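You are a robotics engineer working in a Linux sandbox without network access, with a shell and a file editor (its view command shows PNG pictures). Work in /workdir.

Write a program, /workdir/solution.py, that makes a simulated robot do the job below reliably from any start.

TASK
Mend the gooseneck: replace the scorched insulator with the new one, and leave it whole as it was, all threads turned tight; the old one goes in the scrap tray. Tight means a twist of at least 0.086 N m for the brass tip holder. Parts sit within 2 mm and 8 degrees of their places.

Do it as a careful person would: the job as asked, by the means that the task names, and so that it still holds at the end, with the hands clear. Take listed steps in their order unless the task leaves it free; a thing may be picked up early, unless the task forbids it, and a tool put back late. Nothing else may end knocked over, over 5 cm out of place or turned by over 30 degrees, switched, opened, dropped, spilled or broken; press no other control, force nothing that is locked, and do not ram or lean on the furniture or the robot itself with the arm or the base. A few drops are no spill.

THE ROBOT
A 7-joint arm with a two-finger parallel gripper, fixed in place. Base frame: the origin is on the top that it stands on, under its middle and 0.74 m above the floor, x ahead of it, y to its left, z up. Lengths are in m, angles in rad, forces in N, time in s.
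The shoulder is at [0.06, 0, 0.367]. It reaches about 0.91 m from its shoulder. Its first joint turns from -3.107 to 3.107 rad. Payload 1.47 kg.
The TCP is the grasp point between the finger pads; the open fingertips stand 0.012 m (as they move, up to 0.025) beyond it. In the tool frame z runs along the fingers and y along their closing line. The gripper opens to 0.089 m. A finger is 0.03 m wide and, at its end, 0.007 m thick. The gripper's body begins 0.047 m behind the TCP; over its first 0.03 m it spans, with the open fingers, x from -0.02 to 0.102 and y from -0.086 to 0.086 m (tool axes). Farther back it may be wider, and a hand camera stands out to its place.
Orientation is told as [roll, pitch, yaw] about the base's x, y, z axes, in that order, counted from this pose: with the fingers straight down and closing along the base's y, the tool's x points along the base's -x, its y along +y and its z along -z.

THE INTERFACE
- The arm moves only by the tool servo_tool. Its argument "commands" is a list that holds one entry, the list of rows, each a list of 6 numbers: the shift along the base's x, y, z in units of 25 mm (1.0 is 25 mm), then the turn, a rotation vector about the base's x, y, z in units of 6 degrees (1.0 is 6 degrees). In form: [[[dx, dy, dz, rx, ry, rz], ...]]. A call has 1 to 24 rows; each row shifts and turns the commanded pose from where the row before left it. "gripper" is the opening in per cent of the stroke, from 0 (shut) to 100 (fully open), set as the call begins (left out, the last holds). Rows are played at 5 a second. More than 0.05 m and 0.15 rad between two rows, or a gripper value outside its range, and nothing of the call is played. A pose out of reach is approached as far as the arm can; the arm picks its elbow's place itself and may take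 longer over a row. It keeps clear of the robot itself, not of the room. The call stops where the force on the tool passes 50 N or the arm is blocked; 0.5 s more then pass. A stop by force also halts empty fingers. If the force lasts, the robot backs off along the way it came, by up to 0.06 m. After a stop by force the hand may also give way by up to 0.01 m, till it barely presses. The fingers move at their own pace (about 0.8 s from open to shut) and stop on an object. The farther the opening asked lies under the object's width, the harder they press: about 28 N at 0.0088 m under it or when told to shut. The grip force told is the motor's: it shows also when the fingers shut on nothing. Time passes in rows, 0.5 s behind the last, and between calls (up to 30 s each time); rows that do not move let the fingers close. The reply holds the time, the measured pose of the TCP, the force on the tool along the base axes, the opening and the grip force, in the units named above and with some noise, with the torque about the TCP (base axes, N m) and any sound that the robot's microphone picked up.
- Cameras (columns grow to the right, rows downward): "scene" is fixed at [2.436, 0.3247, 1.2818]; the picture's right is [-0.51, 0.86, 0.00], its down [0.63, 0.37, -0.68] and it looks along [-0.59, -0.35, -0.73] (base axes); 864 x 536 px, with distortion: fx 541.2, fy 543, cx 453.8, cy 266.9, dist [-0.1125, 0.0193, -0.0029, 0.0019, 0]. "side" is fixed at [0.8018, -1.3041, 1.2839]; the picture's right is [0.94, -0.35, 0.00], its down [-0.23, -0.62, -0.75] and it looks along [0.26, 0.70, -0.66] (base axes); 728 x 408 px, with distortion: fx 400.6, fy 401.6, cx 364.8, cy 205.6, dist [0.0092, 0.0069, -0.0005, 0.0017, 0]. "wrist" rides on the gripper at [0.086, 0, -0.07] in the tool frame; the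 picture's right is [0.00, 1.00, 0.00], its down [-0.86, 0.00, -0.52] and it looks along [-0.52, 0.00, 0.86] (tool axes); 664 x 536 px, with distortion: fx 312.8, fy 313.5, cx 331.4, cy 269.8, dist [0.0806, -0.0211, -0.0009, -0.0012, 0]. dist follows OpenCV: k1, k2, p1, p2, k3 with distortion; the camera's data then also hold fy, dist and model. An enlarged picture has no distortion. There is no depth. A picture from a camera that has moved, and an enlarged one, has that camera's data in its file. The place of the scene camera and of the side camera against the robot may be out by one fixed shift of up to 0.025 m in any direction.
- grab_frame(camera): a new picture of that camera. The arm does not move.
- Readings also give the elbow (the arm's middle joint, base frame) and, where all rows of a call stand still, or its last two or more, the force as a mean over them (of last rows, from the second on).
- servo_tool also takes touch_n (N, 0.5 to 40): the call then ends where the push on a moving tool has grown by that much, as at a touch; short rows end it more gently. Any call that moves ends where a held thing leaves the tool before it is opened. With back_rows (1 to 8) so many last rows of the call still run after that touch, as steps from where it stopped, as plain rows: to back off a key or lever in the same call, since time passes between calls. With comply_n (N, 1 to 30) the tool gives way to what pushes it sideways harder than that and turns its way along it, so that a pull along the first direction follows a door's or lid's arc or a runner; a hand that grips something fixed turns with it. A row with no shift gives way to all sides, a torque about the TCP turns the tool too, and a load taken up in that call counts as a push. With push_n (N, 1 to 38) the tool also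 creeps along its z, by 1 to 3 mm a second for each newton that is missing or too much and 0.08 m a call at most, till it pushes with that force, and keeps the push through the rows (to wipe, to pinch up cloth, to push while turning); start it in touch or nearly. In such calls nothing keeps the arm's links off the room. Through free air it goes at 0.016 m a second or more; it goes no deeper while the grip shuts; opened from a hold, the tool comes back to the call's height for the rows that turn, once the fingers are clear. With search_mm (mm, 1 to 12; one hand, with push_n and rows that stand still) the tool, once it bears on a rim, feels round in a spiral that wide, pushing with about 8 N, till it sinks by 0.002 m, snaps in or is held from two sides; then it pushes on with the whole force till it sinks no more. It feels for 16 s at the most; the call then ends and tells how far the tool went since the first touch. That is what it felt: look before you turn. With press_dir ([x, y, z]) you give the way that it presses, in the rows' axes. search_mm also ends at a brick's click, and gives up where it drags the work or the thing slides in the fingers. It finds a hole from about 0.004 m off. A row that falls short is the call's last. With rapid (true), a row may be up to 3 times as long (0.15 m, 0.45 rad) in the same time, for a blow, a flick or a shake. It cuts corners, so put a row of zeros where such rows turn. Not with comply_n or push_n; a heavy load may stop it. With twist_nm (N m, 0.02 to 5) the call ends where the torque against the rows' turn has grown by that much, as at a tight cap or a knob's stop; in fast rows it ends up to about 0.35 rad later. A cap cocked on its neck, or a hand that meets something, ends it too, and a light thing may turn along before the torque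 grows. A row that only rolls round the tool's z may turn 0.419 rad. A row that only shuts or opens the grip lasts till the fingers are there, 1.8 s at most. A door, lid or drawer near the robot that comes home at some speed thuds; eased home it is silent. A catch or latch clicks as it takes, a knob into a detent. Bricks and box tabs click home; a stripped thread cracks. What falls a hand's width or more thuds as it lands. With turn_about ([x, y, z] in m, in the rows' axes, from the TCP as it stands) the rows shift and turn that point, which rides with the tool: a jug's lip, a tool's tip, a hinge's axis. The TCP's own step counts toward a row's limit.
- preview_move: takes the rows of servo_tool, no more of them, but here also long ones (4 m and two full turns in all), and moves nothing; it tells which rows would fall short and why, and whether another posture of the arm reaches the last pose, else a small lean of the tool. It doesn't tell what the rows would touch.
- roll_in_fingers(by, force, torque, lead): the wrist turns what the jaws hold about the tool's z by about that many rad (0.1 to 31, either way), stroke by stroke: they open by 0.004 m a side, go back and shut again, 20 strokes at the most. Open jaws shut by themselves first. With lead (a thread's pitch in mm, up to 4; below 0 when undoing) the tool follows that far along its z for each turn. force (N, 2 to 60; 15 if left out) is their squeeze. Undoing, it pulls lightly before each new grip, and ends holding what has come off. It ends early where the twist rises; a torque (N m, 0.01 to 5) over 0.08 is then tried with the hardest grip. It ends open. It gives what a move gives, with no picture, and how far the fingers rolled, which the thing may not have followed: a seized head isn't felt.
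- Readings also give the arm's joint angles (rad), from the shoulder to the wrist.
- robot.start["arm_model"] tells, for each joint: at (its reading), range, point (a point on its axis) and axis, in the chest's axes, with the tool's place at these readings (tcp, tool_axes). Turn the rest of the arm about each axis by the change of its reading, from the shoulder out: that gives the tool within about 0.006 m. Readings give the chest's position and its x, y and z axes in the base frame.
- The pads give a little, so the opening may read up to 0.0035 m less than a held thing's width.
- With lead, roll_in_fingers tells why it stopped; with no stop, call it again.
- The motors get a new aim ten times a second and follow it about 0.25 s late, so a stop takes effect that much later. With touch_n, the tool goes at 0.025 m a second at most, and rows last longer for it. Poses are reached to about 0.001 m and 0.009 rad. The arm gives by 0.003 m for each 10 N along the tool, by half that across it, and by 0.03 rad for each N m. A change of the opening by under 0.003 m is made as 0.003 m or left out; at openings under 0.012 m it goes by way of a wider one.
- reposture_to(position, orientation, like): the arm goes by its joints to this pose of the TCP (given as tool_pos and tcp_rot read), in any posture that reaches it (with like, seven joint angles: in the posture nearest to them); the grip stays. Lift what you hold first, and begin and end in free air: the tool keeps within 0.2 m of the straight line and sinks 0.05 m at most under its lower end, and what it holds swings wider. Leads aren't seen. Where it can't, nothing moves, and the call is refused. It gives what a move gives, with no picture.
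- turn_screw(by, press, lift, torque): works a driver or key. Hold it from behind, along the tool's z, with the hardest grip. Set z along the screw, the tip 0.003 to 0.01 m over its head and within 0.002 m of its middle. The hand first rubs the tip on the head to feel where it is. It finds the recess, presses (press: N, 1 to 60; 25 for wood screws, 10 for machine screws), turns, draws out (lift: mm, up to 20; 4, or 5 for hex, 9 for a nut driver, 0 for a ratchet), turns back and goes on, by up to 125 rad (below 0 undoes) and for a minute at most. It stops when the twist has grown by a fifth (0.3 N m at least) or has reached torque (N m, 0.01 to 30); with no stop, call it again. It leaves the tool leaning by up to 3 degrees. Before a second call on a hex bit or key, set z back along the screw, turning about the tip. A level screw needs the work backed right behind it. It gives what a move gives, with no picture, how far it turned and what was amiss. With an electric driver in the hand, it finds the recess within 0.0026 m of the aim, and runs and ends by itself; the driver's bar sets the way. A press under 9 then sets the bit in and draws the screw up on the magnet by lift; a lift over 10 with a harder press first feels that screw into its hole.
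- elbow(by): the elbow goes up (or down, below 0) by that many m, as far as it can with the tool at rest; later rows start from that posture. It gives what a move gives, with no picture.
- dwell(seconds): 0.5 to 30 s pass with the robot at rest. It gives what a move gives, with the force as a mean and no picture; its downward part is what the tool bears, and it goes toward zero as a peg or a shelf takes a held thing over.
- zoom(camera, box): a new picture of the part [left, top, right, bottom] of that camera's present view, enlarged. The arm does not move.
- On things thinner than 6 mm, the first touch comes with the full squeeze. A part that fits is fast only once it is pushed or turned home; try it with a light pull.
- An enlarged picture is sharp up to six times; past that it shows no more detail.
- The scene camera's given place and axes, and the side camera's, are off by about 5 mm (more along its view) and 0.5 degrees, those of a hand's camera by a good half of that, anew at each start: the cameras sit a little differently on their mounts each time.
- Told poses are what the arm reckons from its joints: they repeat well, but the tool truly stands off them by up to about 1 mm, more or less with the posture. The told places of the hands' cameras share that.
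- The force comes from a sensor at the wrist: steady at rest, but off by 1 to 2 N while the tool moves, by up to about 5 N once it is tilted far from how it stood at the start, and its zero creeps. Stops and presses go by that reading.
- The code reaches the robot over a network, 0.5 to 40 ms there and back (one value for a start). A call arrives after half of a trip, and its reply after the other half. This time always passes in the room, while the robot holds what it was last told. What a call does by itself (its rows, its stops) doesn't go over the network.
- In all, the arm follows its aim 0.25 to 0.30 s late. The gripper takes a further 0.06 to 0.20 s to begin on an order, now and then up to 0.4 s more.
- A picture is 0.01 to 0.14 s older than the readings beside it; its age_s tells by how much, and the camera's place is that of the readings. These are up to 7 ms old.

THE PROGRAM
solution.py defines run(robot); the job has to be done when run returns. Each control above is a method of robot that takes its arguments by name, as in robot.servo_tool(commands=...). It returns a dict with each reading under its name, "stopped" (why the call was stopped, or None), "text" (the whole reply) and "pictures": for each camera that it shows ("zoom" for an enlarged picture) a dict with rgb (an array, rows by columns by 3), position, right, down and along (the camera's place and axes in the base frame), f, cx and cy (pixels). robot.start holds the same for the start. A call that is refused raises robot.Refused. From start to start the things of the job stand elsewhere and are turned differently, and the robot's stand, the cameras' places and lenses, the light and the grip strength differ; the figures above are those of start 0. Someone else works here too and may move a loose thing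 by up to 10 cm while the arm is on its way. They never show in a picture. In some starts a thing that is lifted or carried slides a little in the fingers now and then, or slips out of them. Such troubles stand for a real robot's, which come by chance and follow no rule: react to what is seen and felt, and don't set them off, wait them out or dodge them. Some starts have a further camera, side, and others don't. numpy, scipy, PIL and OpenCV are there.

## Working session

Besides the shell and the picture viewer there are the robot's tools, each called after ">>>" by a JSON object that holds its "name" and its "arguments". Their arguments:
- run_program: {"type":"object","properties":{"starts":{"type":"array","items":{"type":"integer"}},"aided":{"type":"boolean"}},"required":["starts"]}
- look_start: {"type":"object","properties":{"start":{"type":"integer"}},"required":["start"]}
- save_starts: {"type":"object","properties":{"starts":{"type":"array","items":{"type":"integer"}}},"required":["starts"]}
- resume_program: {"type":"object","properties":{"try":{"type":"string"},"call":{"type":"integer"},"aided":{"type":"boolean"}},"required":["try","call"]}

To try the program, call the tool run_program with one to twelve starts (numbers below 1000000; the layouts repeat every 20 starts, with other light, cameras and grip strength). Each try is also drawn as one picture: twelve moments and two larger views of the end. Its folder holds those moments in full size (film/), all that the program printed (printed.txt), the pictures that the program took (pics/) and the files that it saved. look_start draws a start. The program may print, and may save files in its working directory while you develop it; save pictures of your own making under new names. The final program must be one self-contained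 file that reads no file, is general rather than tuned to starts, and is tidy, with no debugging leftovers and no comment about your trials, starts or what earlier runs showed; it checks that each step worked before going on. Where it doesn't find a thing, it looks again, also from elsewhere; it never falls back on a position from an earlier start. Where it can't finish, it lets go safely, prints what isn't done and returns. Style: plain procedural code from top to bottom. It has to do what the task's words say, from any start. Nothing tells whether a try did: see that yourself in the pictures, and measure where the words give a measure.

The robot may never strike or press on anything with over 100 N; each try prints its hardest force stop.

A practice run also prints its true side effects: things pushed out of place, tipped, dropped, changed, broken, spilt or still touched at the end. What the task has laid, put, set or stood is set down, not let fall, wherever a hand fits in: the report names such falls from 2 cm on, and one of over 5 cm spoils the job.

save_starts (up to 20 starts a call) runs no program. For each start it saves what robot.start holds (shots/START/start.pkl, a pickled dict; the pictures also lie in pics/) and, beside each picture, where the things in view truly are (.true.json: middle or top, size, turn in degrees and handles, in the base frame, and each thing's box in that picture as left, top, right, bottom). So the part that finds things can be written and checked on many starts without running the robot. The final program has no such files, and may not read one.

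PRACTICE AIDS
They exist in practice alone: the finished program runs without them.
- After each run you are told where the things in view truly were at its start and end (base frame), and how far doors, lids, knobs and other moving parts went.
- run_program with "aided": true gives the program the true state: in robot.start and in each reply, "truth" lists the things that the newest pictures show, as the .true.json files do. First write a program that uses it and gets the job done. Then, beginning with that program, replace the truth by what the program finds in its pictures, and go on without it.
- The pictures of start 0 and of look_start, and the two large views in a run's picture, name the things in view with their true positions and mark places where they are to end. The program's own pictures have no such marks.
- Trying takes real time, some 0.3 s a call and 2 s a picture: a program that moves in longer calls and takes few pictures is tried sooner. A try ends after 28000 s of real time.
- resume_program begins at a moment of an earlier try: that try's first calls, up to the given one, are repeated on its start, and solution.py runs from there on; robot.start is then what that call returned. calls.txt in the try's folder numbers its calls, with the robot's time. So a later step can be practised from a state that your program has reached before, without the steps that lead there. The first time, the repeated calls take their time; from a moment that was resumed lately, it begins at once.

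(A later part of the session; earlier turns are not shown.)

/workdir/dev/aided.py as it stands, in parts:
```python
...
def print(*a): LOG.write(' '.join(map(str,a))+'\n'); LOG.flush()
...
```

```bash
cd /workdir && ls -la . dev runs shots | head -100 && cat dev/base.py
```

```text
.:
total 40
drwxr-xr-x  7 agent agent 4096 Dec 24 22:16 .
drwxr-xr-x 22 root  root  4096 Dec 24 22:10 ..
drwxr-xr-x  2 agent agent 4096 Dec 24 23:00 dev
drwxr-xr-x  2 agent agent 4096 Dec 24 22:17 pics
drwxr-xr-x 34 agent agent 4096 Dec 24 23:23 runs
drwxr-xr-x 22 agent agent 4096 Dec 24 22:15 shots
-rw-r--r--  1 agent agent 9013 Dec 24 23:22 solution.py
drwxr-xr-x  3 agent agent 4096 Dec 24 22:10 start0

dev:
total 32
drwxr-xr-x 2 agent agent 4096 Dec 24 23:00 .
drwxr-xr-x 7 agent agent 4096 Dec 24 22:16 ..
-rw-r--r-- 1 agent agent 9013 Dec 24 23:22 aided.py
-rw-r--r-- 1 agent agent 4337 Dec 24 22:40 base.py
-rw-r--r-- 1 agent agent  502 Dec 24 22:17 mont.py

runs:
total 136
drwxr-xr-x 34 agent agent 4096 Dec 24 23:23 .
drwxr-xr-x  7 agent agent 4096 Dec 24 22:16 ..
drwxr-xr-x  4 agent agent 4096 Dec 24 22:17 002_start1
drwxr-xr-x  4 agent agent 4096 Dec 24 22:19 003_start1
drwxr-xr-x  4 agent agent 4096 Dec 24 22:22 004_start1
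drwxr-xr-x  4 agent agent 4096 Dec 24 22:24 005_start1
drwxr-xr-x  4 agent agent 4096 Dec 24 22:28 006_start1
drwxr-xr-x  4 agent agent 4096 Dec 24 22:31 007_start1
drwxr-xr-x  4 agent agent 4096 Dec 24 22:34 008_start1
drwxr-xr-x  4 agent agent 4096 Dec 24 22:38 009_start1
drwxr-xr-x  4 agent agent 4096 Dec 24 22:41 010_start1
drwxr-xr-x  4 agent agent 4096 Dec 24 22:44 011_start1
drwxr-xr-x  4 agent agent 4096 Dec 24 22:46 012_start1
drwxr-xr-x  4 agent agent 4096 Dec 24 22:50 013_start1
drwxr-xr-x  4 agent agent 4096 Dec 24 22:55 014_start1
drwxr-xr-x  4 agent agent 4096 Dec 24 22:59 015_start1
drwxr-xr-x  4 agent agent 4096 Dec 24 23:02 016_start0
drwxr-xr-x  4 agent agent 4096 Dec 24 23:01 016_start2
drwxr-xr-x  4 agent agent 4096 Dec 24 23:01 016_start3
drwxr-xr-x  4 agent agent 4096 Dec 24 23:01 016_start4
drwxr-xr-x  4 agent agent 4096 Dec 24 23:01 016_start5
drwxr-xr-x  4 agent agent 4096 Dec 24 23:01 016_start6
drwxr-xr-x  4 agent agent 4096 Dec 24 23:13 017_start0
drwxr-xr-x  4 agent agent 4096 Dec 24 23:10 017_start2
drwxr-xr-x  4 agent agent 4096 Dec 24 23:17 018_start3
drwxr-xr-x  4 agent agent 4096 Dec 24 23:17 018_start4
drwxr-xr-x  4 agent agent 4096 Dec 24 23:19 019_start4
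drwxr-xr-x  4 agent agent 4096 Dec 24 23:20 020_start3
drwxr-xr-x  4 agent agent 4096 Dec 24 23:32 021_start3
drwxr-xr-x  4 agent agent 4096 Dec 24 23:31 021_start4
drwxr-xr-x  4 agent agent 4096 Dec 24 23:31 021_start5
drwxr-xr-x  4 agent agent 4096 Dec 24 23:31 021_start6
drwxr-xr-x  4 agent agent 4096 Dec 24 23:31 021_start7
drwxr-xr-x  4 agent agent 4096 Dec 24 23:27 021_start8

shots:
total 88
drwxr-xr-x 22 agent agent 4096 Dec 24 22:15 .
drwxr-xr-x  7 agent agent 4096 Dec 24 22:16 ..
drwxr-xr-x  3 agent agent 4096 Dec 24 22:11 0
drwxr-xr-x  3 agent agent 4096 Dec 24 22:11 1
drwxr-xr-x  3 agent agent 4096 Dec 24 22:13 10
drwxr-xr-x  3 agent agent 4096 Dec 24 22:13 11
drwxr-xr-x  3 agent agent 4096 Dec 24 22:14 12
drwxr-xr-x  3 agent agent 4096 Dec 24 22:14 13
drwxr-xr-x  3 agent agent 4096 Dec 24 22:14 14
drwxr-xr-x  3 agent agent 4096 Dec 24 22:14 15
drwxr-xr-x  3 agent agent 4096 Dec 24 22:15 16
drwxr-xr-x  3 agent agent 4096 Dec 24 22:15 17
drwxr-xr-x  3 agent agent 4096 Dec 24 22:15 18
drwxr-xr-x  3 agent agent 4096 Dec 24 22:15 19
drwxr-xr-x  3 agent agent 4096 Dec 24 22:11 2
drwxr-xr-x  3 agent agent 4096 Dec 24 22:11 3
drwxr-xr-x  3 agent agent 4096 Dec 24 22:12 4
drwxr-xr-x  3 agent agent 4096 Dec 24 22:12 5
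drwxr-xr-x  3 agent agent 4096 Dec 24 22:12 6
drwxr-xr-x  3 agent agent 4096 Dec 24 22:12 7
drwxr-xr-x  3 agent agent 4096 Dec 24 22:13 8
drwxr-xr-x  3 agent agent 4096 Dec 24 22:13 9
import numpy as np, cv2, json, pickle
from scipy.spatial.transform import Rotation as Rot
R0 = np.diag([-1.0, 1.0, -1.0])
class S: pass
st = S()
def rot_of(r): return Rot.from_euler('xyz', r['tcp_rot']).as_matrix() @ R0
def down(yaw): return Rot.from_euler('z', yaw).as_matrix() @ R0
def brief(r):
    return {k:v for k,v in r.items() if k in ('t','tool_pos','tcp_rot','ft_force','ft_torque','finger_gap','gripper_force','stopped')}
def init(robot):
    st.robot=robot; st.r=robot.start; st.p=np.array(robot.start['tool_pos']); st.R=rot_of(robot.start)
def go(p=None,R=None,step=0.04,turn=0.14,**kw):
    p=st.p if p is None else np.array(p,float); R=st.R if R is None else R
    d=p-st.p; w=Rot.from_matrix(R@st.R.T).as_rotvec()
    n=max(1,int(np.ceil(max(np.linalg.norm(d)/step,np.linalg.norm(w)/turn))))
    row=list(d/n/0.025)+list(w/n/np.radians(6))
    while n>0:
        k=min(n,24); n-=k
        r=st.robot.servo_tool(commands=[[row]*k],**kw); st.r=r
        if r['stopped'] or 'out of reach' in r['text']:
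            st.p=np.array(r['tool_pos']); st.R=rot_of(r); return r
    st.p=p; st.R=R
    return r
def save(name,pic):
    cv2.imwrite(name+'.png',pic['rgb'][:,:,::-1])
    json.dump({k:(v.tolist() if hasattr(v,'tolist') else v) for k,v in pic.items() if k!='rgb'},open(name+'.json','w'))
def P(tag,r=None):
    r=r or st.r
    extra=[l for l in r['text'].split('\n') if not l.split(':')[0] in ('t','tool_pos','tcp_rot','ft_force','ft_torque','finger_gap','gripper_force','joint angles','elbow','chest position','chest axes',"joints allow a turn about the tool's z of",'truth')]
    print(tag,'t',r.get('t'),'p',r.get('tool_pos'),'r',r.get('tcp_rot'),'F',r.get('ft_force'),'T',r.get('ft_torque'),'gap',r.get('finger_gap'),'gf',r.get('gripper_force'),[e[:150] for e in extra])
def pct(gap): return float(np.clip(gap/0.0888*100,0,100))
def grip(gap,n=1):
    st.r=st.robot.servo_tool(commands=[[[0]*6]*n],gripper=pct(gap)); return st.r
def still(n=3,**kw):
    st.r=st.robot.servo_tool(commands=[[[0]*6]*n],**kw); return st.r
def sync(r=None):
    r=r or st.r; st.r=r; st.p=np.array(r['tool_pos']); st.R=rot_of(r)
def campose():
    p=np.array(st.r['tool_pos']); R=rot_of(st.r)
    return p+R@np.array([0.086,0,-0.07]), R@np.array([0,1,0.]), R@np.array([-0.8555,0,-0.5178]), R@np.array([-0.5178,0,0.8555])
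def zoom(Q,half):
    c,ri,do,al=campose()
    d=np.array(Q)-c; z=d@al
    u=331.4+312.8*(d@ri)/z; v=269.8+312.8*(d@do)/z
    h=half*312.8/z
    box=[int(max(0,u-h*1.24)),int(max(0,v-h)),int(min(664,u+h*1.24)),int(min(536,v+h))]
    r=st.robot.zoom(camera='wrist',box=box); st.z=r
    return r['pictures']['zoom']
def T(key='',r=None):
    r=r or st.z
    for t in r.get('truth',[]):
        if 'centre' in t and 'size' in t and t['size'][0]<0.07 and key in t['name']: print('    TRUTH',t['name'],t['centre'],t['size'],t['yaw'],t['tilt'],t['foot_top_z'])

def fine(p=None,tol=0.00015,n=5):
    p=st.p.copy() if p is None else np.array(p,float)
    for i in range(n):
        e=p-np.array(st.r['tool_pos'])
        if np.linalg.norm(e[:2])<tol and abs(e[2])<2*tol: break
        st.r=st.robot.servo_tool(commands=[[list(e/0.025)+[0,0,0]]])
        print('   fine',np.round(e*1000,1),'->',np.round((p-np.array(st.r['tool_pos']))*1000,1))
    st.p=p

def wrap(a): return (a+np.pi)%(2*np.pi)-np.pi
def az(p): return np.arctan2(p[1],p[0]-0.06)
def yaw_of(R): return np.arctan2(-R[0,1],R[1,1])
def mv(p=None,yaw=None,step=0.04,turn=0.14,**kw):
    p=st.p if p is None else np.array(p,float)
    y0=yaw_of(st.R)
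    if yaw is None: dy=0
    else:
        q=st.r['joint angles'][6]+wrap(az(p)-az(st.p))
        dy=q-wrap(q-(yaw-y0))
    lean=Rot.from_matrix(down(y0)@st.R.T).as_rotvec()
    d=p-st.p
    if np.linalg.norm(d)<1e-9 and np.linalg.norm(lean)<1e-9: turn=max(turn,0.4) if turn==0.14 else turn
    n=max(1,int(np.ceil(max(np.linalg.norm(d)/step,abs(dy)/turn))))
    rows=[list(d/n/0.025)+[0,0,dy/n/np.radians(6)] for i in range(n)]
    if np.linalg.norm(lean)>1e-9: rows.insert(0,[0,0,0]+list(lean/np.radians(6)))
    while rows:
        r=st.robot.servo_tool(commands=[rows[:24]],**kw); st.r=r; rows=rows[24:]
        if 'out of reach' in r['text']: raise RuntimeError(r['text'])
        if r['stopped']:
            st.p=np.array(r['tool_pos']); st.R=rot_of(r); return r
    st.p=p; st.R=down(y0+dy)
    return r
```

```bash
cd /workdir && cat dev/aided.py && cat dev/mont.py && nproc && free -g
```

```text
import numpy as np
from scipy.spatial.transform import Rotation as Rot
R0 = np.diag([-1.0, 1.0, -1.0])
class S: pass
st = S()
LOG=open('log.txt','w')
def print(*a): LOG.write(' '.join(map(str,a))+'\n'); LOG.flush()
def wrap(a): return (a+np.pi)%(2*np.pi)-np.pi
def az(p): return np.arctan2(p[1],p[0]-0.06)
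def rot_of(r): return Rot.from_euler('xyz', r['tcp_rot']).as_matrix() @ R0
def V(x,y,z): return np.array([x,y,z],float)
def at(p,z): return V(p[0],p[1],z)
def note(r,tag=''):
    if 'tool_pos' in r: st.r=r
    p=np.array(st.r['tool_pos']); R=rot_of(st.r)
    for t in r.get('truth',[]):
        if 'centre' in t and 'size' in t:
            o=st.th.get(t['name'])
            if t['name']!=st.held and o and (np.linalg.norm(np.array(o['centre'])-t['centre'])>0.0025 or abs(o['tilt']-t['tilt'])>3): print('   MOVED',r.get('t'),t['name'],o['centre'],'->',t['centre'],t['tilt'],'tool',p)
            st.th[t['name']]=t
            if t['name']==st.held:
                rel=R.T@(np.array(t['centre'])-p)*1000
                if st.rel is None or np.linalg.norm(rel-st.rel[0])>1.7 or abs(t['tilt']-st.rel[1])>1:
                    print('   HELD' if st.rel is None else '   SLID',r.get('t'),tag,t['name'],np.round(rel,1),'tilt',t['tilt'],'gap',r.get('finger_gap'),'tool',p); st.rel=(rel,t['tilt'])
    if r.get('heard'): print('   heard',r['heard'],r['t'])
    if r['stopped'] and 'as much as' not in r['stopped']: print('   stopped',r['t'],r['stopped'])
    return r
def servo(rows,**kw): return note(st.robot.servo_tool(commands=[rows],**kw))
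def mv(p=None,yaw=None,step=0.04,turn=0.14,**kw):
    cur=np.array(st.r['tool_pos']); R=rot_of(st.r); y0=np.arctan2(-R[0,1],R[1,1])
    p=cur if p is None else p
    dy=0
    if yaw is not None:
        q=st.r['joint angles'][6]+wrap(az(p)-az(cur)); dy=q-wrap(q-(yaw-y0))
    d=p-cur
    n=max(1,int(np.ceil(max(np.linalg.norm(d)/step,abs(dy)/turn))))
    rows=[list(d/n/0.025)+[0,0,dy/n/np.radians(6)] for i in range(n)]
    while rows:
        r=servo(rows[:24],**kw); rows=rows[24:]
        if 'out of reach' in r['text']: raise RuntimeError(r['text'])
        if r['stopped']: break
    return r
def grip(g): return servo([[0]*6],gripper=g/0.0888*100)

import json
TAGS=open('tags.jsonl','w')
def tag(name,r):
    TAGS.write(json.dumps({'tag':name,'tool_pos':st.r['tool_pos'],'tcp_rot':st.r['tcp_rot'],'gap':st.r['finger_gap'],'truth':list(st.th.values())})+'\n'); TAGS.flush()
def look(name='look'):
    r=note(st.robot.grab_frame(camera='wrist')); tag(name,r)
def zoom(name,Q,half):
    p=np.array(st.r['tool_pos']); R=rot_of(st.r)
    c,ri,do,al=p+R@V(0.086,0,-0.07),R@V(0,1,0.),R@V(-0.8555,0,-0.5178),R@V(-0.5178,0,0.8555)
    d=np.array(Q)-c; z=d@al
    u=331.4+312.8*(d@ri)/z; v=269.8+312.8*(d@do)/z; h=max(half*312.8/z,45)
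    box=[int(max(0,u-h*1.24)),int(max(0,v-h)),int(min(664,u+h*1.24)),int(min(536,v+h))]
    r=note(st.robot.zoom(camera='wrist',box=box)); tag(name,r)
def pos(name): return np.array(st.th[name]['centre'])
def inhand(t): 
    big=st.held in (SH,HO)
    zoom(t+' '+st.held,np.array(st.r['tool_pos'])-V(0,0,0.008 if big else 0.022),0.042 if big else 0.025)
def hold(name):
    st.held=name; st.rel=None; r=grip(0); print('grip',name,r['t'],r['finger_gap']); inhand('gripped')
def release(g=0.045):
    st.held=None; grip(g)
class Lost(Exception): pass
def check():
    if st.r['finger_gap']<0.012 or st.r['gripper_force']<5:
        servo([[0]*6]*4)
    if st.r['finger_gap']<0.012:
        n=st.held; st.held=None
        st.robot.dwell(seconds=2); look('lost'); print('LOST',n,st.r['t'],st.r['tool_pos']); release(0.06); mv(at(st.r['tool_pos'],0.25)); look('lost'); print('LOST',st.th[n]); raise Lost()
def foot(): return st.r['tool_pos'][2]-st.th[st.held]['foot_top_z'][0]
def cmv(*a,**k):
    r=mv(*a,**k); check(); return r
def park(A,Y,top,z0=0):
    n=st.held
    while st.th[n]['foot_top_z'][0]<top+0.004: cmv(at(st.r['tool_pos'],top+0.008+foot()),step=0.012)
    cmv(at(A,st.r['tool_pos'][2]),Y,step=0.03)
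    cmv(at(A,foot()+z0+0.015),step=0.03)
    inhand('carried')
    cmv(at(A,foot()+z0-0.006),step=0.002,touch_n=2)
    release(); mv(at(A,0.12)); zoom('parked '+n,pos(n),0.05); mv(at(A,0.225))
def pick(name,z,Y):
    for k in range(3):
        A=pos(name)
        if st.th[name]['tilt']>5: print('NOT UPRIGHT'); raise KeyError
        mv(at(A,0.225),Y); look('far '+name); z+=st.th[name]['foot_top_z'][0]; mv(at(A,z+0.03),step=0.03); mv(at(A,z),step=0.005,touch_n=5); zoom('near '+name,at(A,0.012 if name in (DI,NEW) else 0.03),0.04)
        if np.linalg.norm((pos(name)-A)[:2])<0.003: break
        mv(at(A,0.225))
    hold(name); check()
def fetch(name,z,Y,N,YN,top):
    for k in range(3):
        try:
            pick(name,z,Y)
            cmv(at(st.r['tool_pos'],top+0.012+foot()),step=0.03)
            cmv(at(N,top+0.012+foot()),YN,step=0.03)
            inhand('carried'); e=pos(name)-st.r['tool_pos']; st.e=at(e,0); return
        except Lost: pass
def strip(name,z,N,A,Y,top,z0=0):
    for k in range(3):
        try:
            if np.linalg.norm((pos(name)-N)[:2])<0.004:
                if st.held is None: mv(at(N,0.215),Y,gripper=55); mv(at(N,z),step=0.03); hold(name); cmv(at(N,z+0.012),step=0.002)
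            else: pick(name,{SH:0.044,DI:0.029,HO:0.028,OLD:0.031}[name],Y)
            park(A,Y,top,z0); return
        except Lost: pass
def turn(a,dz=0,**kw):
    n=int(np.ceil(abs(a)/0.4))
    return servo([[0,0,dz/n/0.025,0,0,a/n/np.radians(6)]]*n,**kw)
SH,DI,HO,OLD,NEW='copper gas shroud','gas diffuser','brass tip holder','scorched insulator','new insulator'
def run(robot):
    try: job(robot)
    except KeyError as e: print('gave up',e)
def job(robot):
    st.robot=robot; st.th={}; st.held=None; note(robot.start)
    tray=[t for t in robot.start['truth'] if t['name']=='scrap tray'][0]
    b=np.radians(tray['yaw']); al=V(np.cos(b),np.sin(b),0); fr=V(np.sin(b),-np.cos(b),0)
    tray=np.array(tray.get('top',tray.get('centre')))
    N=pos(SH); Y=b-np.pi/2-np.radians(100)
    mv(at(st.r['tool_pos'],0.35)); mv(at(N-0.12*al-0.02*fr,0.35),Y); look('overview'); N=pos(SH)
    for dx,dy,z,dyaw in ((0,0,0.33,0),(0,0,0.215,0),(0,0,0.215,1.6),(0.06,0.05,0.24,1.6),(0,0,0.215,-1.6),(0.06,-0.05,0.24,-1.6)):
        y=Y+dyaw; R=Rot.from_euler('z',y).as_matrix()
        mv(at(N,z)+R@V(dx,dy,0),y,gripper=70); zoom('cal',at(N,0.172),0.022)
    look('overview2')
    A1=N-0.08*fr+0.11*al; A2=N-0.105*fr+0.025*al; A3=N-0.17*fr-0.03*al
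    strip(SH,0.148,N,A1,Y,0.17)
    mv(at(N,0.205)); zoom('neck diffuser',at(N,0.138),0.04); strip(DI,0.157,N,A2,Y,0.17)
    mv(at(N,0.205)); zoom('neck holder',at(N,0.138),0.04); mv(at(N,0.1415),Y-2*np.pi/3,step=0.03)
    L=0.00125/2/np.pi; a=4*np.pi/3
    for i in range(9):
        grip(0); g=st.r['finger_gap']; turn(a,L*a); print('undo',i,g,st.r['finger_gap'],st.r['tool_pos'],st.r['ft_force'],st.r['ft_torque'][2],st.th[HO]['yaw'],st.th[HO]['foot_top_z'])
        if i>=5:
            z=st.r['tool_pos'][2]; r=mv(at(st.r['tool_pos'],z+0.004),step=0.001,touch_n=3); print('  pull',z,r['tool_pos'],r['ft_force'],bool(r['stopped']))
            if not r['stopped']: break
        grip(0.028); turn(-a)
    st.held=HO; st.rel=None; inhand('gripped')
    strip(HO,0.146,N,A3,Y,0.123)
    mv(at(N,0.17)); zoom('neck old',at(N,0.112),0.025); strip(OLD,0.131,N,tray,Y,0.123,0.004)
    mv(at(N,0.17)); zoom('neck bare',at(N,0.112),0.025); mv(at(N,0.225))
    d=pos(NEW)-N; Yn=b-np.pi/2+np.pi*(1 if abs(wrap(np.arctan2(d[1],d[0])-b+np.pi/2))<0.7 else 1-0.22)
    fetch(NEW,0.031,Yn,N,Y,0.123)
    mv(at(N-st.e,0.16)); mv(at(N-st.e,0.125),step=0.002,touch_n=6); print('new',st.r['tool_pos'],st.th[NEW]['centre']); release(); mv(at(N,0.17)); zoom('neck new',at(N,0.112),0.025); mv(at(N,0.225))
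    fetch(HO,0.028,Y,N,Y+2*np.pi/3,0.123)
    mv(at(N-st.e,0.16)); mv(at(N-st.e,0.14),step=0.002,touch_n=4); print('holder',st.r['tool_pos'],st.th[HO]['centre'])
    servo([[0]*6]*3,push_n=3); st.held=None
    for i in range(9):
        r=turn(-a,-L*a,twist_nm=0.08); print('do',i,st.r['finger_gap'],st.r['tool_pos'],st.r['ft_force'],st.r['ft_torque'][2],st.th[HO]['yaw'],st.th[HO]['foot_top_z'],bool(r['stopped']))
        if r['stopped']: break
        grip(0.028); turn(a); grip(0)
    for k in range(4): turn(-0.015); print('   ',st.r['ft_torque'][2],st.th[HO]['yaw'])
    release(); mv(at(N,0.205)); mv(yaw=Y); zoom('neck holder',at(N,0.138),0.04); mv(at(N,0.225))
    fetch(DI,0.029,Y,N,Y,0.17)
    mv(at(N-st.e,0.205)); mv(at(N-st.e,0.152),step=0.003,touch_n=4); print('diff',st.r['tool_pos'],st.th[DI]['centre']); release(0.05); mv(at(N,0.205)); zoom('neck diffuser',at(N,0.138),0.04); mv(at(N,0.225))
    fetch(SH,0.044,Y,N,Y,0.17)
    mv(at(N-st.e,0.16),step=0.004,touch_n=6); r=mv(at(N-st.e,0.137),step=0.001,touch_n=22); print('shroud',r['tool_pos'],r['ft_force'],st.th[SH]['centre']); release(0.05); mv(at(N,0.215)); zoom('neck shroud',at(N,0.145),0.045); mv(at(N,0.3))
    print([(st.th[n]['centre'],st.th[n]['yaw'],st.th[n]['tilt']) for n in (SH,DI,HO,OLD,NEW)])
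import sys
from PIL import Image, ImageDraw
out=sys.argv[1]; cols=int(sys.argv[2]); w=int(sys.argv[3]); fs=sys.argv[4:]
ims=[Image.open(f).convert('RGB') for f in fs]
h=int(w*536/664)
W=Image.new('RGB',(cols*w,h*((len(ims)+cols-1)//cols)))
for i,(m,f) in enumerate(zip(ims,fs)):
    s=min(w/m.width,h/m.height); m=m.resize((int(m.width*s),int(m.height*s)),Image.LANCZOS)
    ImageDraw.Draw(m).text((3,3),'/'.join(f.split('/')[-3:]),fill=(255,255,0))
    W.paste(m,((i%cols)*w,(i//cols)*h))
W.save(out)
2
               total        used        free      shared  buff/cache   available
Mem:               3           0           3           0           0           3
Swap:              0           0           0
```

```bash
cd /workdir && ls runs/021_start5/pics | head -120 | tr '\n' ' '; python3 -c "
import json
for i,l in enumerate(open('runs/021_start5/tags.jsonl')):
    t=json.loads(l); print(i,t['tag'],t['tool_pos'],t['tcp_rot'][2],t['gap'])
"; cat runs/021_start5/log.txt; cat runs/021_start5/pics/002_zoom.json
```

```text
000_scene.json 000_scene.png 000_side.json 000_side.png 000_wrist.json 000_wrist.png 003_wrist.json 003_wrist.png 006_zoom.json 006_zoom.png 008_zoom.json 008_zoom.png 011_zoom.json 011_zoom.png 013_zoom.json 013_zoom.png 016_zoom.json 016_zoom.png 018_zoom.json 018_zoom.png 019_wrist.json 019_wrist.png 024_zoom.json 024_zoom.png 030_zoom.json 030_zoom.png 035_zoom.json 035_zoom.png 038_zoom.json 038_zoom.png 043_zoom.json 043_zoom.png 049_zoom.json 049_zoom.png 054_zoom.json 054_zoom.png 058_zoom.json 058_zoom.png 096_zoom.json 096_zoom.png 101_zoom.json 101_zoom.png 106_zoom.json 106_zoom.png 109_zoom.json 109_zoom.png 114_zoom.json 114_zoom.png 119_zoom.json 119_zoom.png 124_zoom.json 124_zoom.png 127_zoom.json 127_zoom.png 131_wrist.json 131_wrist.png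 134_zoom.json 134_zoom.png 137_zoom.json 137_zoom.png 140_zoom.json 140_zoom.png 146_zoom.json 146_zoom.png 149_wrist.json 149_wrist.png 152_zoom.json 152_zoom.png 154_zoom.json 154_zoom.png 158_zoom.json 158_zoom.png 190_zoom.json 190_zoom.png 193_wrist.json 193_wrist.png 196_zoom.json 196_zoom.png 198_zoom.json 198_zoom.png 201_zoom.json 201_zoom.png 207_zoom.json 207_zoom.png 210_wrist.json 210_wrist.png 213_zoom.json 213_zoom.png 216_zoom.json 216_zoom.png 219_zoom.json 219_zoom.png 226_zoom.json 226_zoom.png 0 overview [0.1609, 0.3997, 0.3498] -1.747 0.0889
1 cal [0.1801, 0.5192, 0.3313] -1.746 0.0619
2 cal [0.1797, 0.5199, 0.2139] -1.746 0.0619
3 cal [0.1788, 0.5207, 0.2147] -0.147 0.0619
4 cal [0.2478, 0.5614, 0.2395] -0.143 0.0619
5 cal [0.181, 0.5194, 0.2157] 2.936 0.0619
6 cal [0.1306, 0.5816, 0.2394] 2.937 0.0619
7 overview2 [0.1306, 0.5816, 0.2394] 2.937 0.0619
8 gripped copper gas shroud [0.1804, 0.5204, 0.1487] -1.74 0.0268
9 carried copper gas shroud [0.0991, 0.6289, 0.0593] -1.749 0.0268
10 parked copper gas shroud [0.1001, 0.6297, 0.1204] -1.749 0.0452
11 neck diffuser [0.1791, 0.5198, 0.2054] -1.747 0.0452
12 gripped gas diffuser [0.1799, 0.5195, 0.1585] -1.749 0.0185
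13 carried gas diffuser [0.0743, 0.5449, 0.045] -1.742 0.0185
14 parked gas diffuser [0.0756, 0.5439, 0.1192] -1.742 0.0452
15 neck holder [0.1792, 0.5205, 0.205] -1.74 0.0455
16 gripped brass tip holder [0.1815, 0.5201, 0.1532] 0.349 0.0169
17 carried brass tip holder [0.0088, 0.4898, 0.045] -1.747 0.0169
18 parked brass tip holder [0.0105, 0.4903, 0.1205] -1.747 0.0452
19 neck old [0.1797, 0.5207, 0.17] -1.745 0.0452
20 gripped scorched insulator [0.1808, 0.5196, 0.1323] -1.749 0.0195
21 carried scorched insulator [0.2208, 0.6795, 0.0504] -1.749 0.0195
22 parked scorched insulator [0.2202, 0.6799, 0.1207] -1.749 0.0455
23 neck bare [0.1796, 0.5199, 0.1708] -1.749 0.0455
24 far new insulator [0.2876, 0.5088, 0.2246] 3.142 0.0455
25 near new insulator [0.2865, 0.5085, 0.0306] -3.14 0.0455
26 gripped new insulator [0.2866, 0.5087, 0.0308] -3.14 0.0192
27 carried new insulator [0.1808, 0.5205, 0.1669] -1.747 0.0192
28 neck new [0.1797, 0.5203, 0.1699] -1.74 0.0452
29 far brass tip holder [0.0089, 0.4886, 0.2253] -1.745 0.0452
30 near brass tip holder [0.0086, 0.4887, 0.0279] -1.746 0.0452
31 gripped brass tip holder [0.0088, 0.4883, 0.0275] -1.752 0.0172
32 carried brass tip holder [0.1797, 0.5202, 0.1626] 0.347 0.0172
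33 neck holder [0.1799, 0.5201, 0.205] -1.745 0.0452
34 far gas diffuser [0.0753, 0.5454, 0.2258] -1.745 0.0452
35 near gas diffuser [0.0752, 0.5451, 0.0294] -1.743 0.0452
36 gripped gas diffuser [0.0752, 0.5451, 0.0295] -1.743 0.0185
37 carried gas diffuser [0.1801, 0.5196, 0.2112] -1.743 0.0185
38 neck diffuser [0.1788, 0.5199, 0.2045] -1.747 0.0504
39 far copper gas shroud [0.1002, 0.6308, 0.2247] -1.749 0.0504
40 near copper gas shroud [0.1005, 0.6297, 0.0439] -1.747 0.0504
41 gripped copper gas shroud [0.1003, 0.6296, 0.0437] -1.747 0.0268
42 carried copper gas shroud [0.181, 0.5206, 0.2255] -1.747 0.0268
43 neck shroud [0.1791, 0.519, 0.2054] -1.747 0.0504
   HELD 24.0  copper gas shroud [-0.5 -0.3 10.7] tilt 0 gap 0.0268 tool [0.1804 0.5204 0.1487]
grip copper gas shroud 24.0 0.0268
   heard pop 25.7
   HELD 43.8  gas diffuser [ 0.4 -0.  22.5] tilt 0 gap 0.0185 tool [0.1799 0.5195 0.1585]
grip gas diffuser 43.8 0.0185
undo 0 0.0169 0.0169 [0.1794, 0.5196, 0.1428] [-3.2, -0.2, 0.1] 0.01 110.0 [0.115, 0.171]
undo 1 0.0169 0.0169 [0.1795, 0.5197, 0.1441] [-3.5, -1.3, 0.5] 0.01 -10.0 [0.116, 0.172]
undo 2 0.0169 0.0169 [0.1796, 0.5197, 0.1451] [-3.2, -2.2, 0.5] 0.0 -130.0 [0.116, 0.172]
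undo 3 0.0169 0.0169 [0.1801, 0.5199, 0.1461] [-3.5, -2.2, 0.3] -0.01 110.0 [0.117, 0.173]
undo 4 0.0172 0.0169 [0.1799, 0.5196, 0.147] [-3.1, -1.6, 0.0] 0.01 -10.0 [0.118, 0.174]
undo 5 0.0169 0.0169 [0.1799, 0.5197, 0.1485] [-3.5, -1.7, 0.5] 0.02 -130.0 [0.119, 0.175]
  pull 0.1485 [0.1799, 0.5197, 0.1485] [-2.5, 0.5, -0.8] True
undo 6 0.0169 0.0169 [0.1802, 0.5197, 0.1492] [-2.9, -1.6, -0.4] 0.02 111.0 [0.119, 0.175]
   MOVED 116.6 brass tip holder [0.181, 0.52, 0.147] -> [0.182, 0.52, 0.151] 0 tool [0.1815 0.5201 0.1532]
  pull 0.1492 [0.1815, 0.5201, 0.1532] [0.1, -0.1, -0.4] False
   HELD None  brass tip holder [-0.4 -0.3  2.2] tilt 0 gap None tool [0.1815 0.5201 0.1532]
   HELD 134.3  scorched insulator [ 0.4  0.1 25.3] tilt 0 gap 0.0195 tool [0.1808 0.5196 0.1323]
grip scorched insulator 134.3 0.0195
   HELD 159.2  new insulator [ 0.4 -0.3 23.8] tilt 0 gap 0.0192 tool [0.2866 0.5087 0.0308]
grip new insulator 159.2 0.0192
new [0.1797, 0.5196, 0.1434] [0.18, 0.52, 0.12]
   MOVED 168.1 new insulator [0.18, 0.52, 0.12] -> [0.18, 0.52, 0.107] 0 tool [0.1797 0.5197 0.1434]
   HELD 176.5  brass tip holder [ 0.7  0.1 -0.5] tilt 0 gap 0.0172 tool [0.0088 0.4883 0.0275]
grip brass tip holder 176.5 0.0172
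holder [0.1814, 0.52, 0.1464] [0.18, 0.52, 0.147]
do 0 0.0169 [0.1801, 0.5202, 0.1456] [-2.3, -4.3, 5.5] 0.01 -130.0 [0.118, 0.174] False
do 1 0.0169 [0.1799, 0.5206, 0.1423] [-2.7, -2.6, 0.4] 0.01 -10.0 [0.117, 0.173] False
do 2 0.0169 [0.1795, 0.5205, 0.1415] [-1.8, 0.0, 0.0] 0.01 110.0 [0.116, 0.173] False
do 3 0.0169 [0.1798, 0.5207, 0.1402] [-1.7, 0.1, -0.2] -0.01 -130.0 [0.116, 0.172] False
   stopped 220.9 stopped in row 8: the torque grew by the amount asked; the commanded pose is now the measured one
do 4 0.0169 [0.1803, 0.5191, 0.1393] [0.1, -1.5, 0.4] 0.02 94.0 [0.115, 0.171] True
    0.02 93.0
    0.0 92.0
    0.02 91.0
    0.0 90.0
   HELD 234.1  gas diffuser [-0.  -0.2 21.5] tilt 0 gap 0.0185 tool [0.0752 0.5451 0.0295]
grip gas diffuser 234.1 0.0185
diff [0.1808, 0.52, 0.1582] [0.18, 0.52, 0.137]
   HELD 251.7  copper gas shroud [ 0.4 -0.3  9.7] tilt 0 gap 0.0268 tool [0.1003 0.6296 0.0437]
grip copper gas shroud 251.7 0.0268
   SLID 267.4  copper gas shroud [-0.7 -0.6  8.3] tilt 1 gap 0.0268 tool [0.1807 0.5206 0.1463]
   heard snap 267.4
shroud [0.1807, 0.5206, 0.1463] [1.5, -7.3, 16.8] [0.18, 0.52, 0.138]
[([0.18, 0.52, 0.138], -131.0, 0), ([0.18, 0.52, 0.137], -131.0, 0), ([0.18, 0.52, 0.143], 91.0, 0), ([0.22, 0.68, 0.011], -131.0, 0), ([0.18, 0.52, 0.107], -3.0, 0)]cat: runs/021_start5/pics/002_zoom.json: No such file or directory
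```

```bash
cd /workdir && python3 dev/mont.py pics/m.png 5 400 $(ls runs/021_start5/pics/*.png | sed -n '4,28p'); cat runs/021_start5/pics/008_zoom.json; cat runs/021_start5/pics/003_wrist.json
```

```text
{"position": [0.1952, 0.6044, 0.2834], "right": [0.985, -0.1728, -0.0005], "down": [-0.1478, -0.8441, 0.5154], "along": [-0.0895, -0.5075, -0.8569], "f": 1722.3, "cx": 331.0, "cy": 81.1, "age_s": 0.026}{"position": [0.1765, 0.4843, 0.4197], "right": [0.9848, -0.1741, -0.0008], "down": [-0.1489, -0.8447, 0.514], "along": [-0.0902, -0.5061, -0.8578], "f": 312.8, "cx": 331.4, "cy": 269.8, "fy": 313.5, "dist": [0.0806, -0.0211, -0.0009, -0.0012, 0], "model": "radial", "age_s": 0.037}
```

View /workdir/pics/m.png

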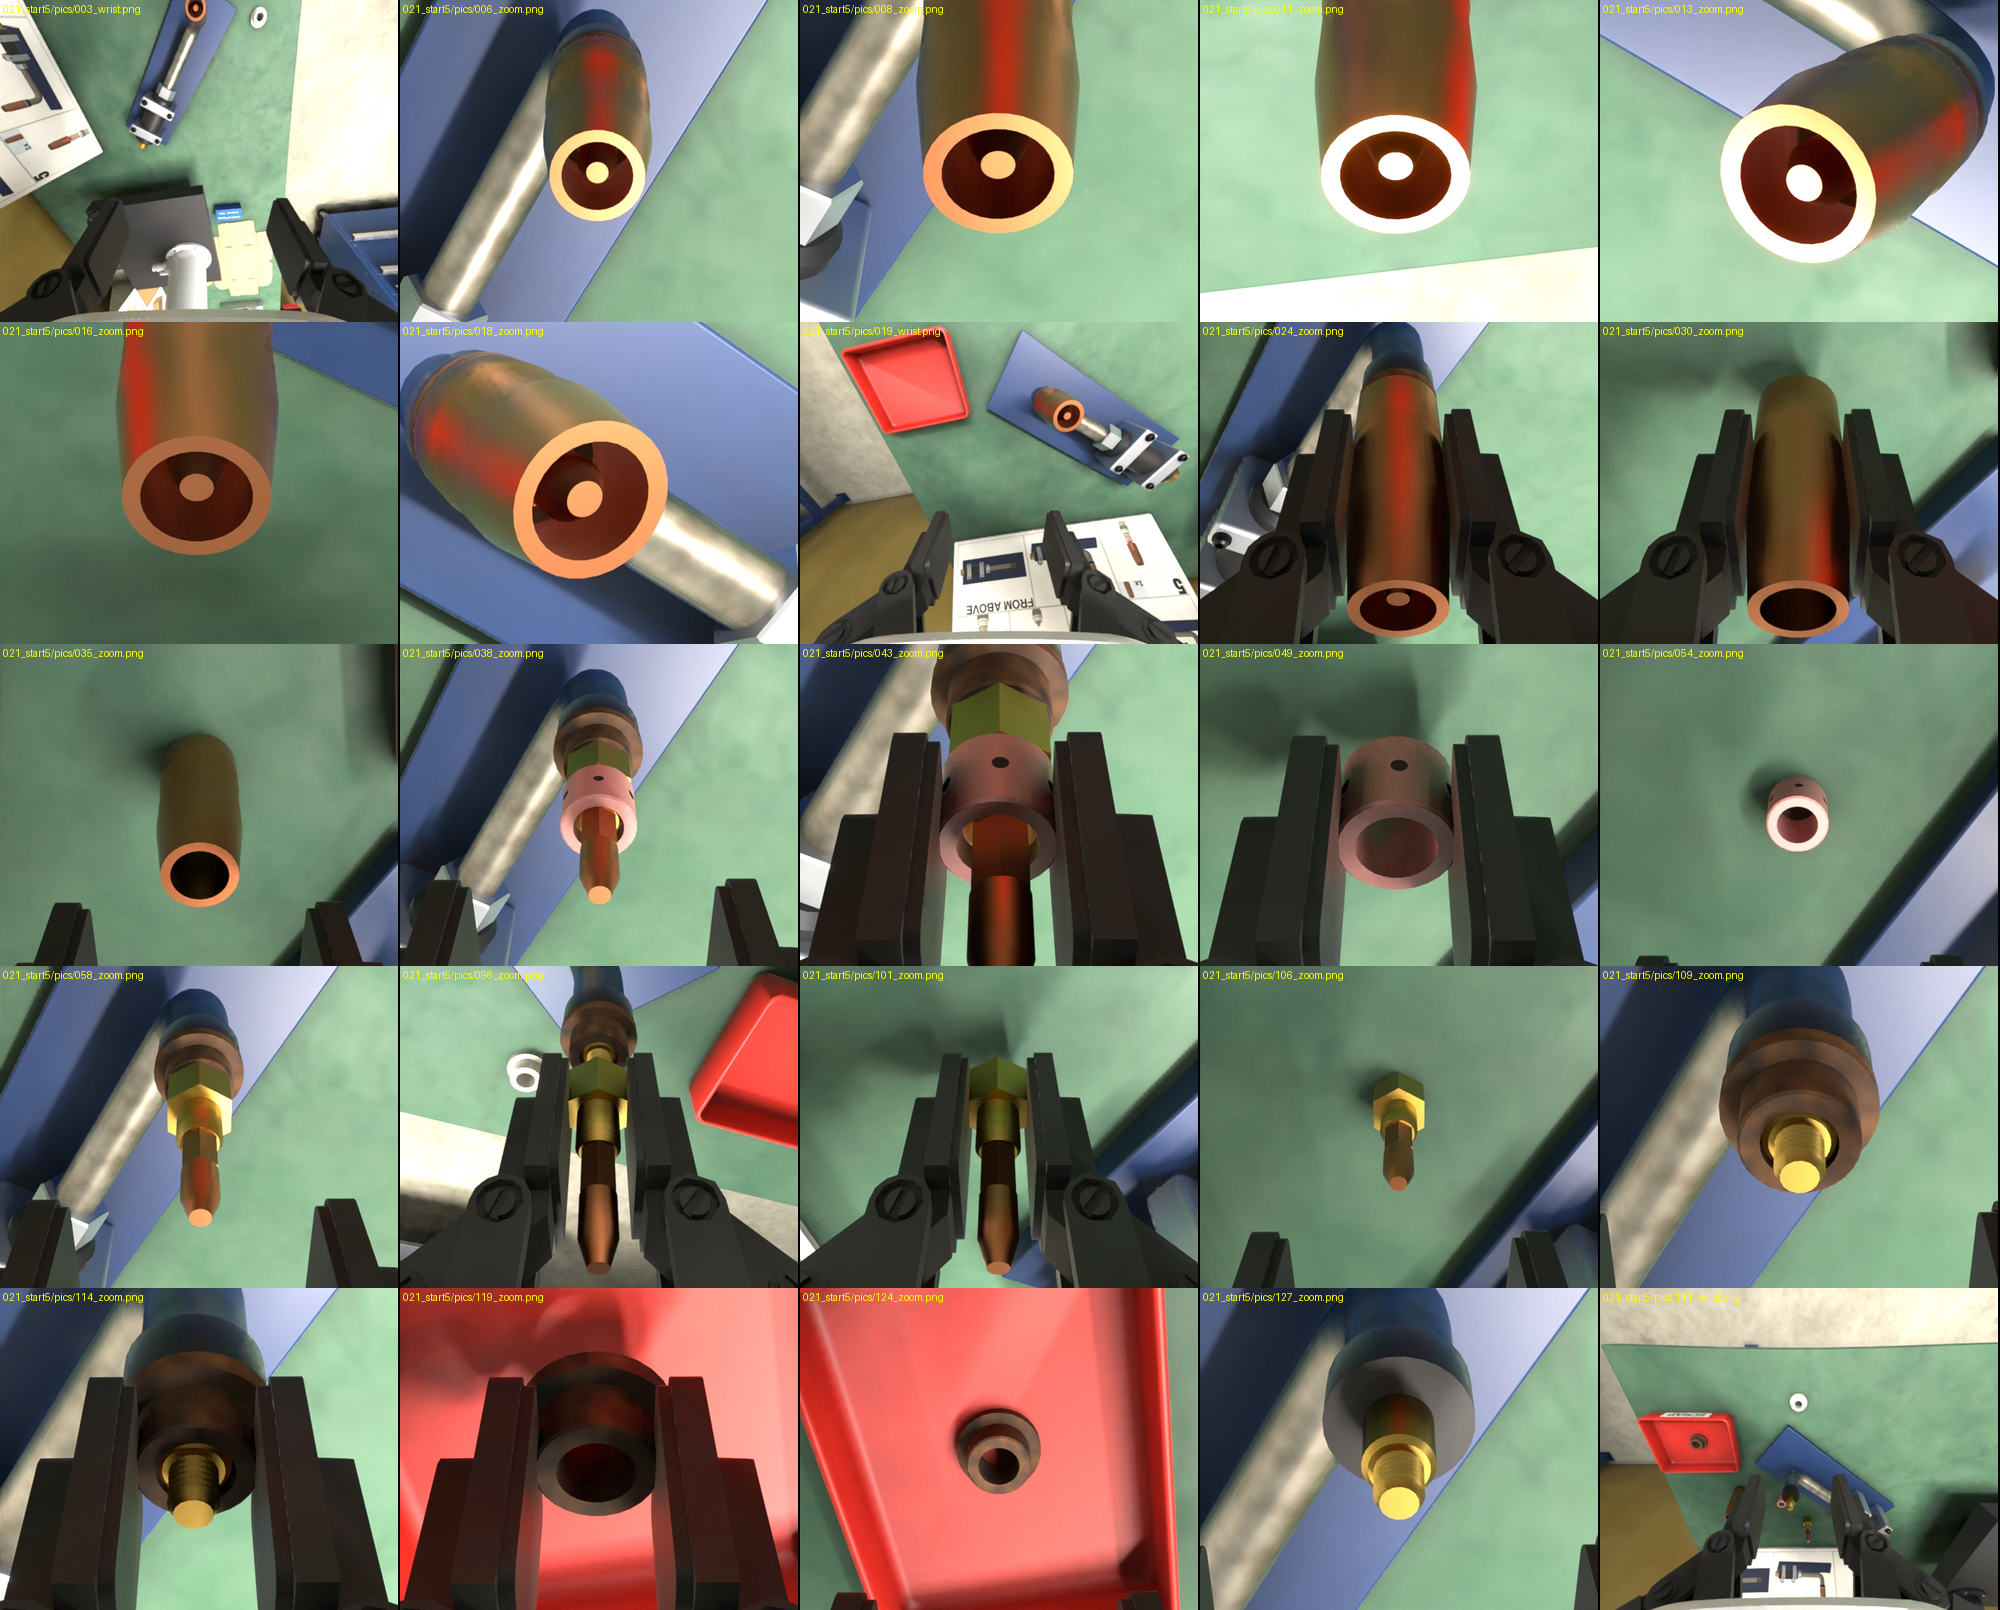

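```bash
cd /workdir && python3 dev/mont.py pics/m.png 5 400 $(ls runs/021_start5/pics/*.png | sed -n '29,50p'); python3 dev/mont.py pics/m2.png 5 400 $(for s in 0 1 2 3 4 5 6 7 8 9 10 11 12 13 14 15 16 17 18 19; do ls shots/$s/pics/*wrist.png; done)
```

```text
(no output)
```

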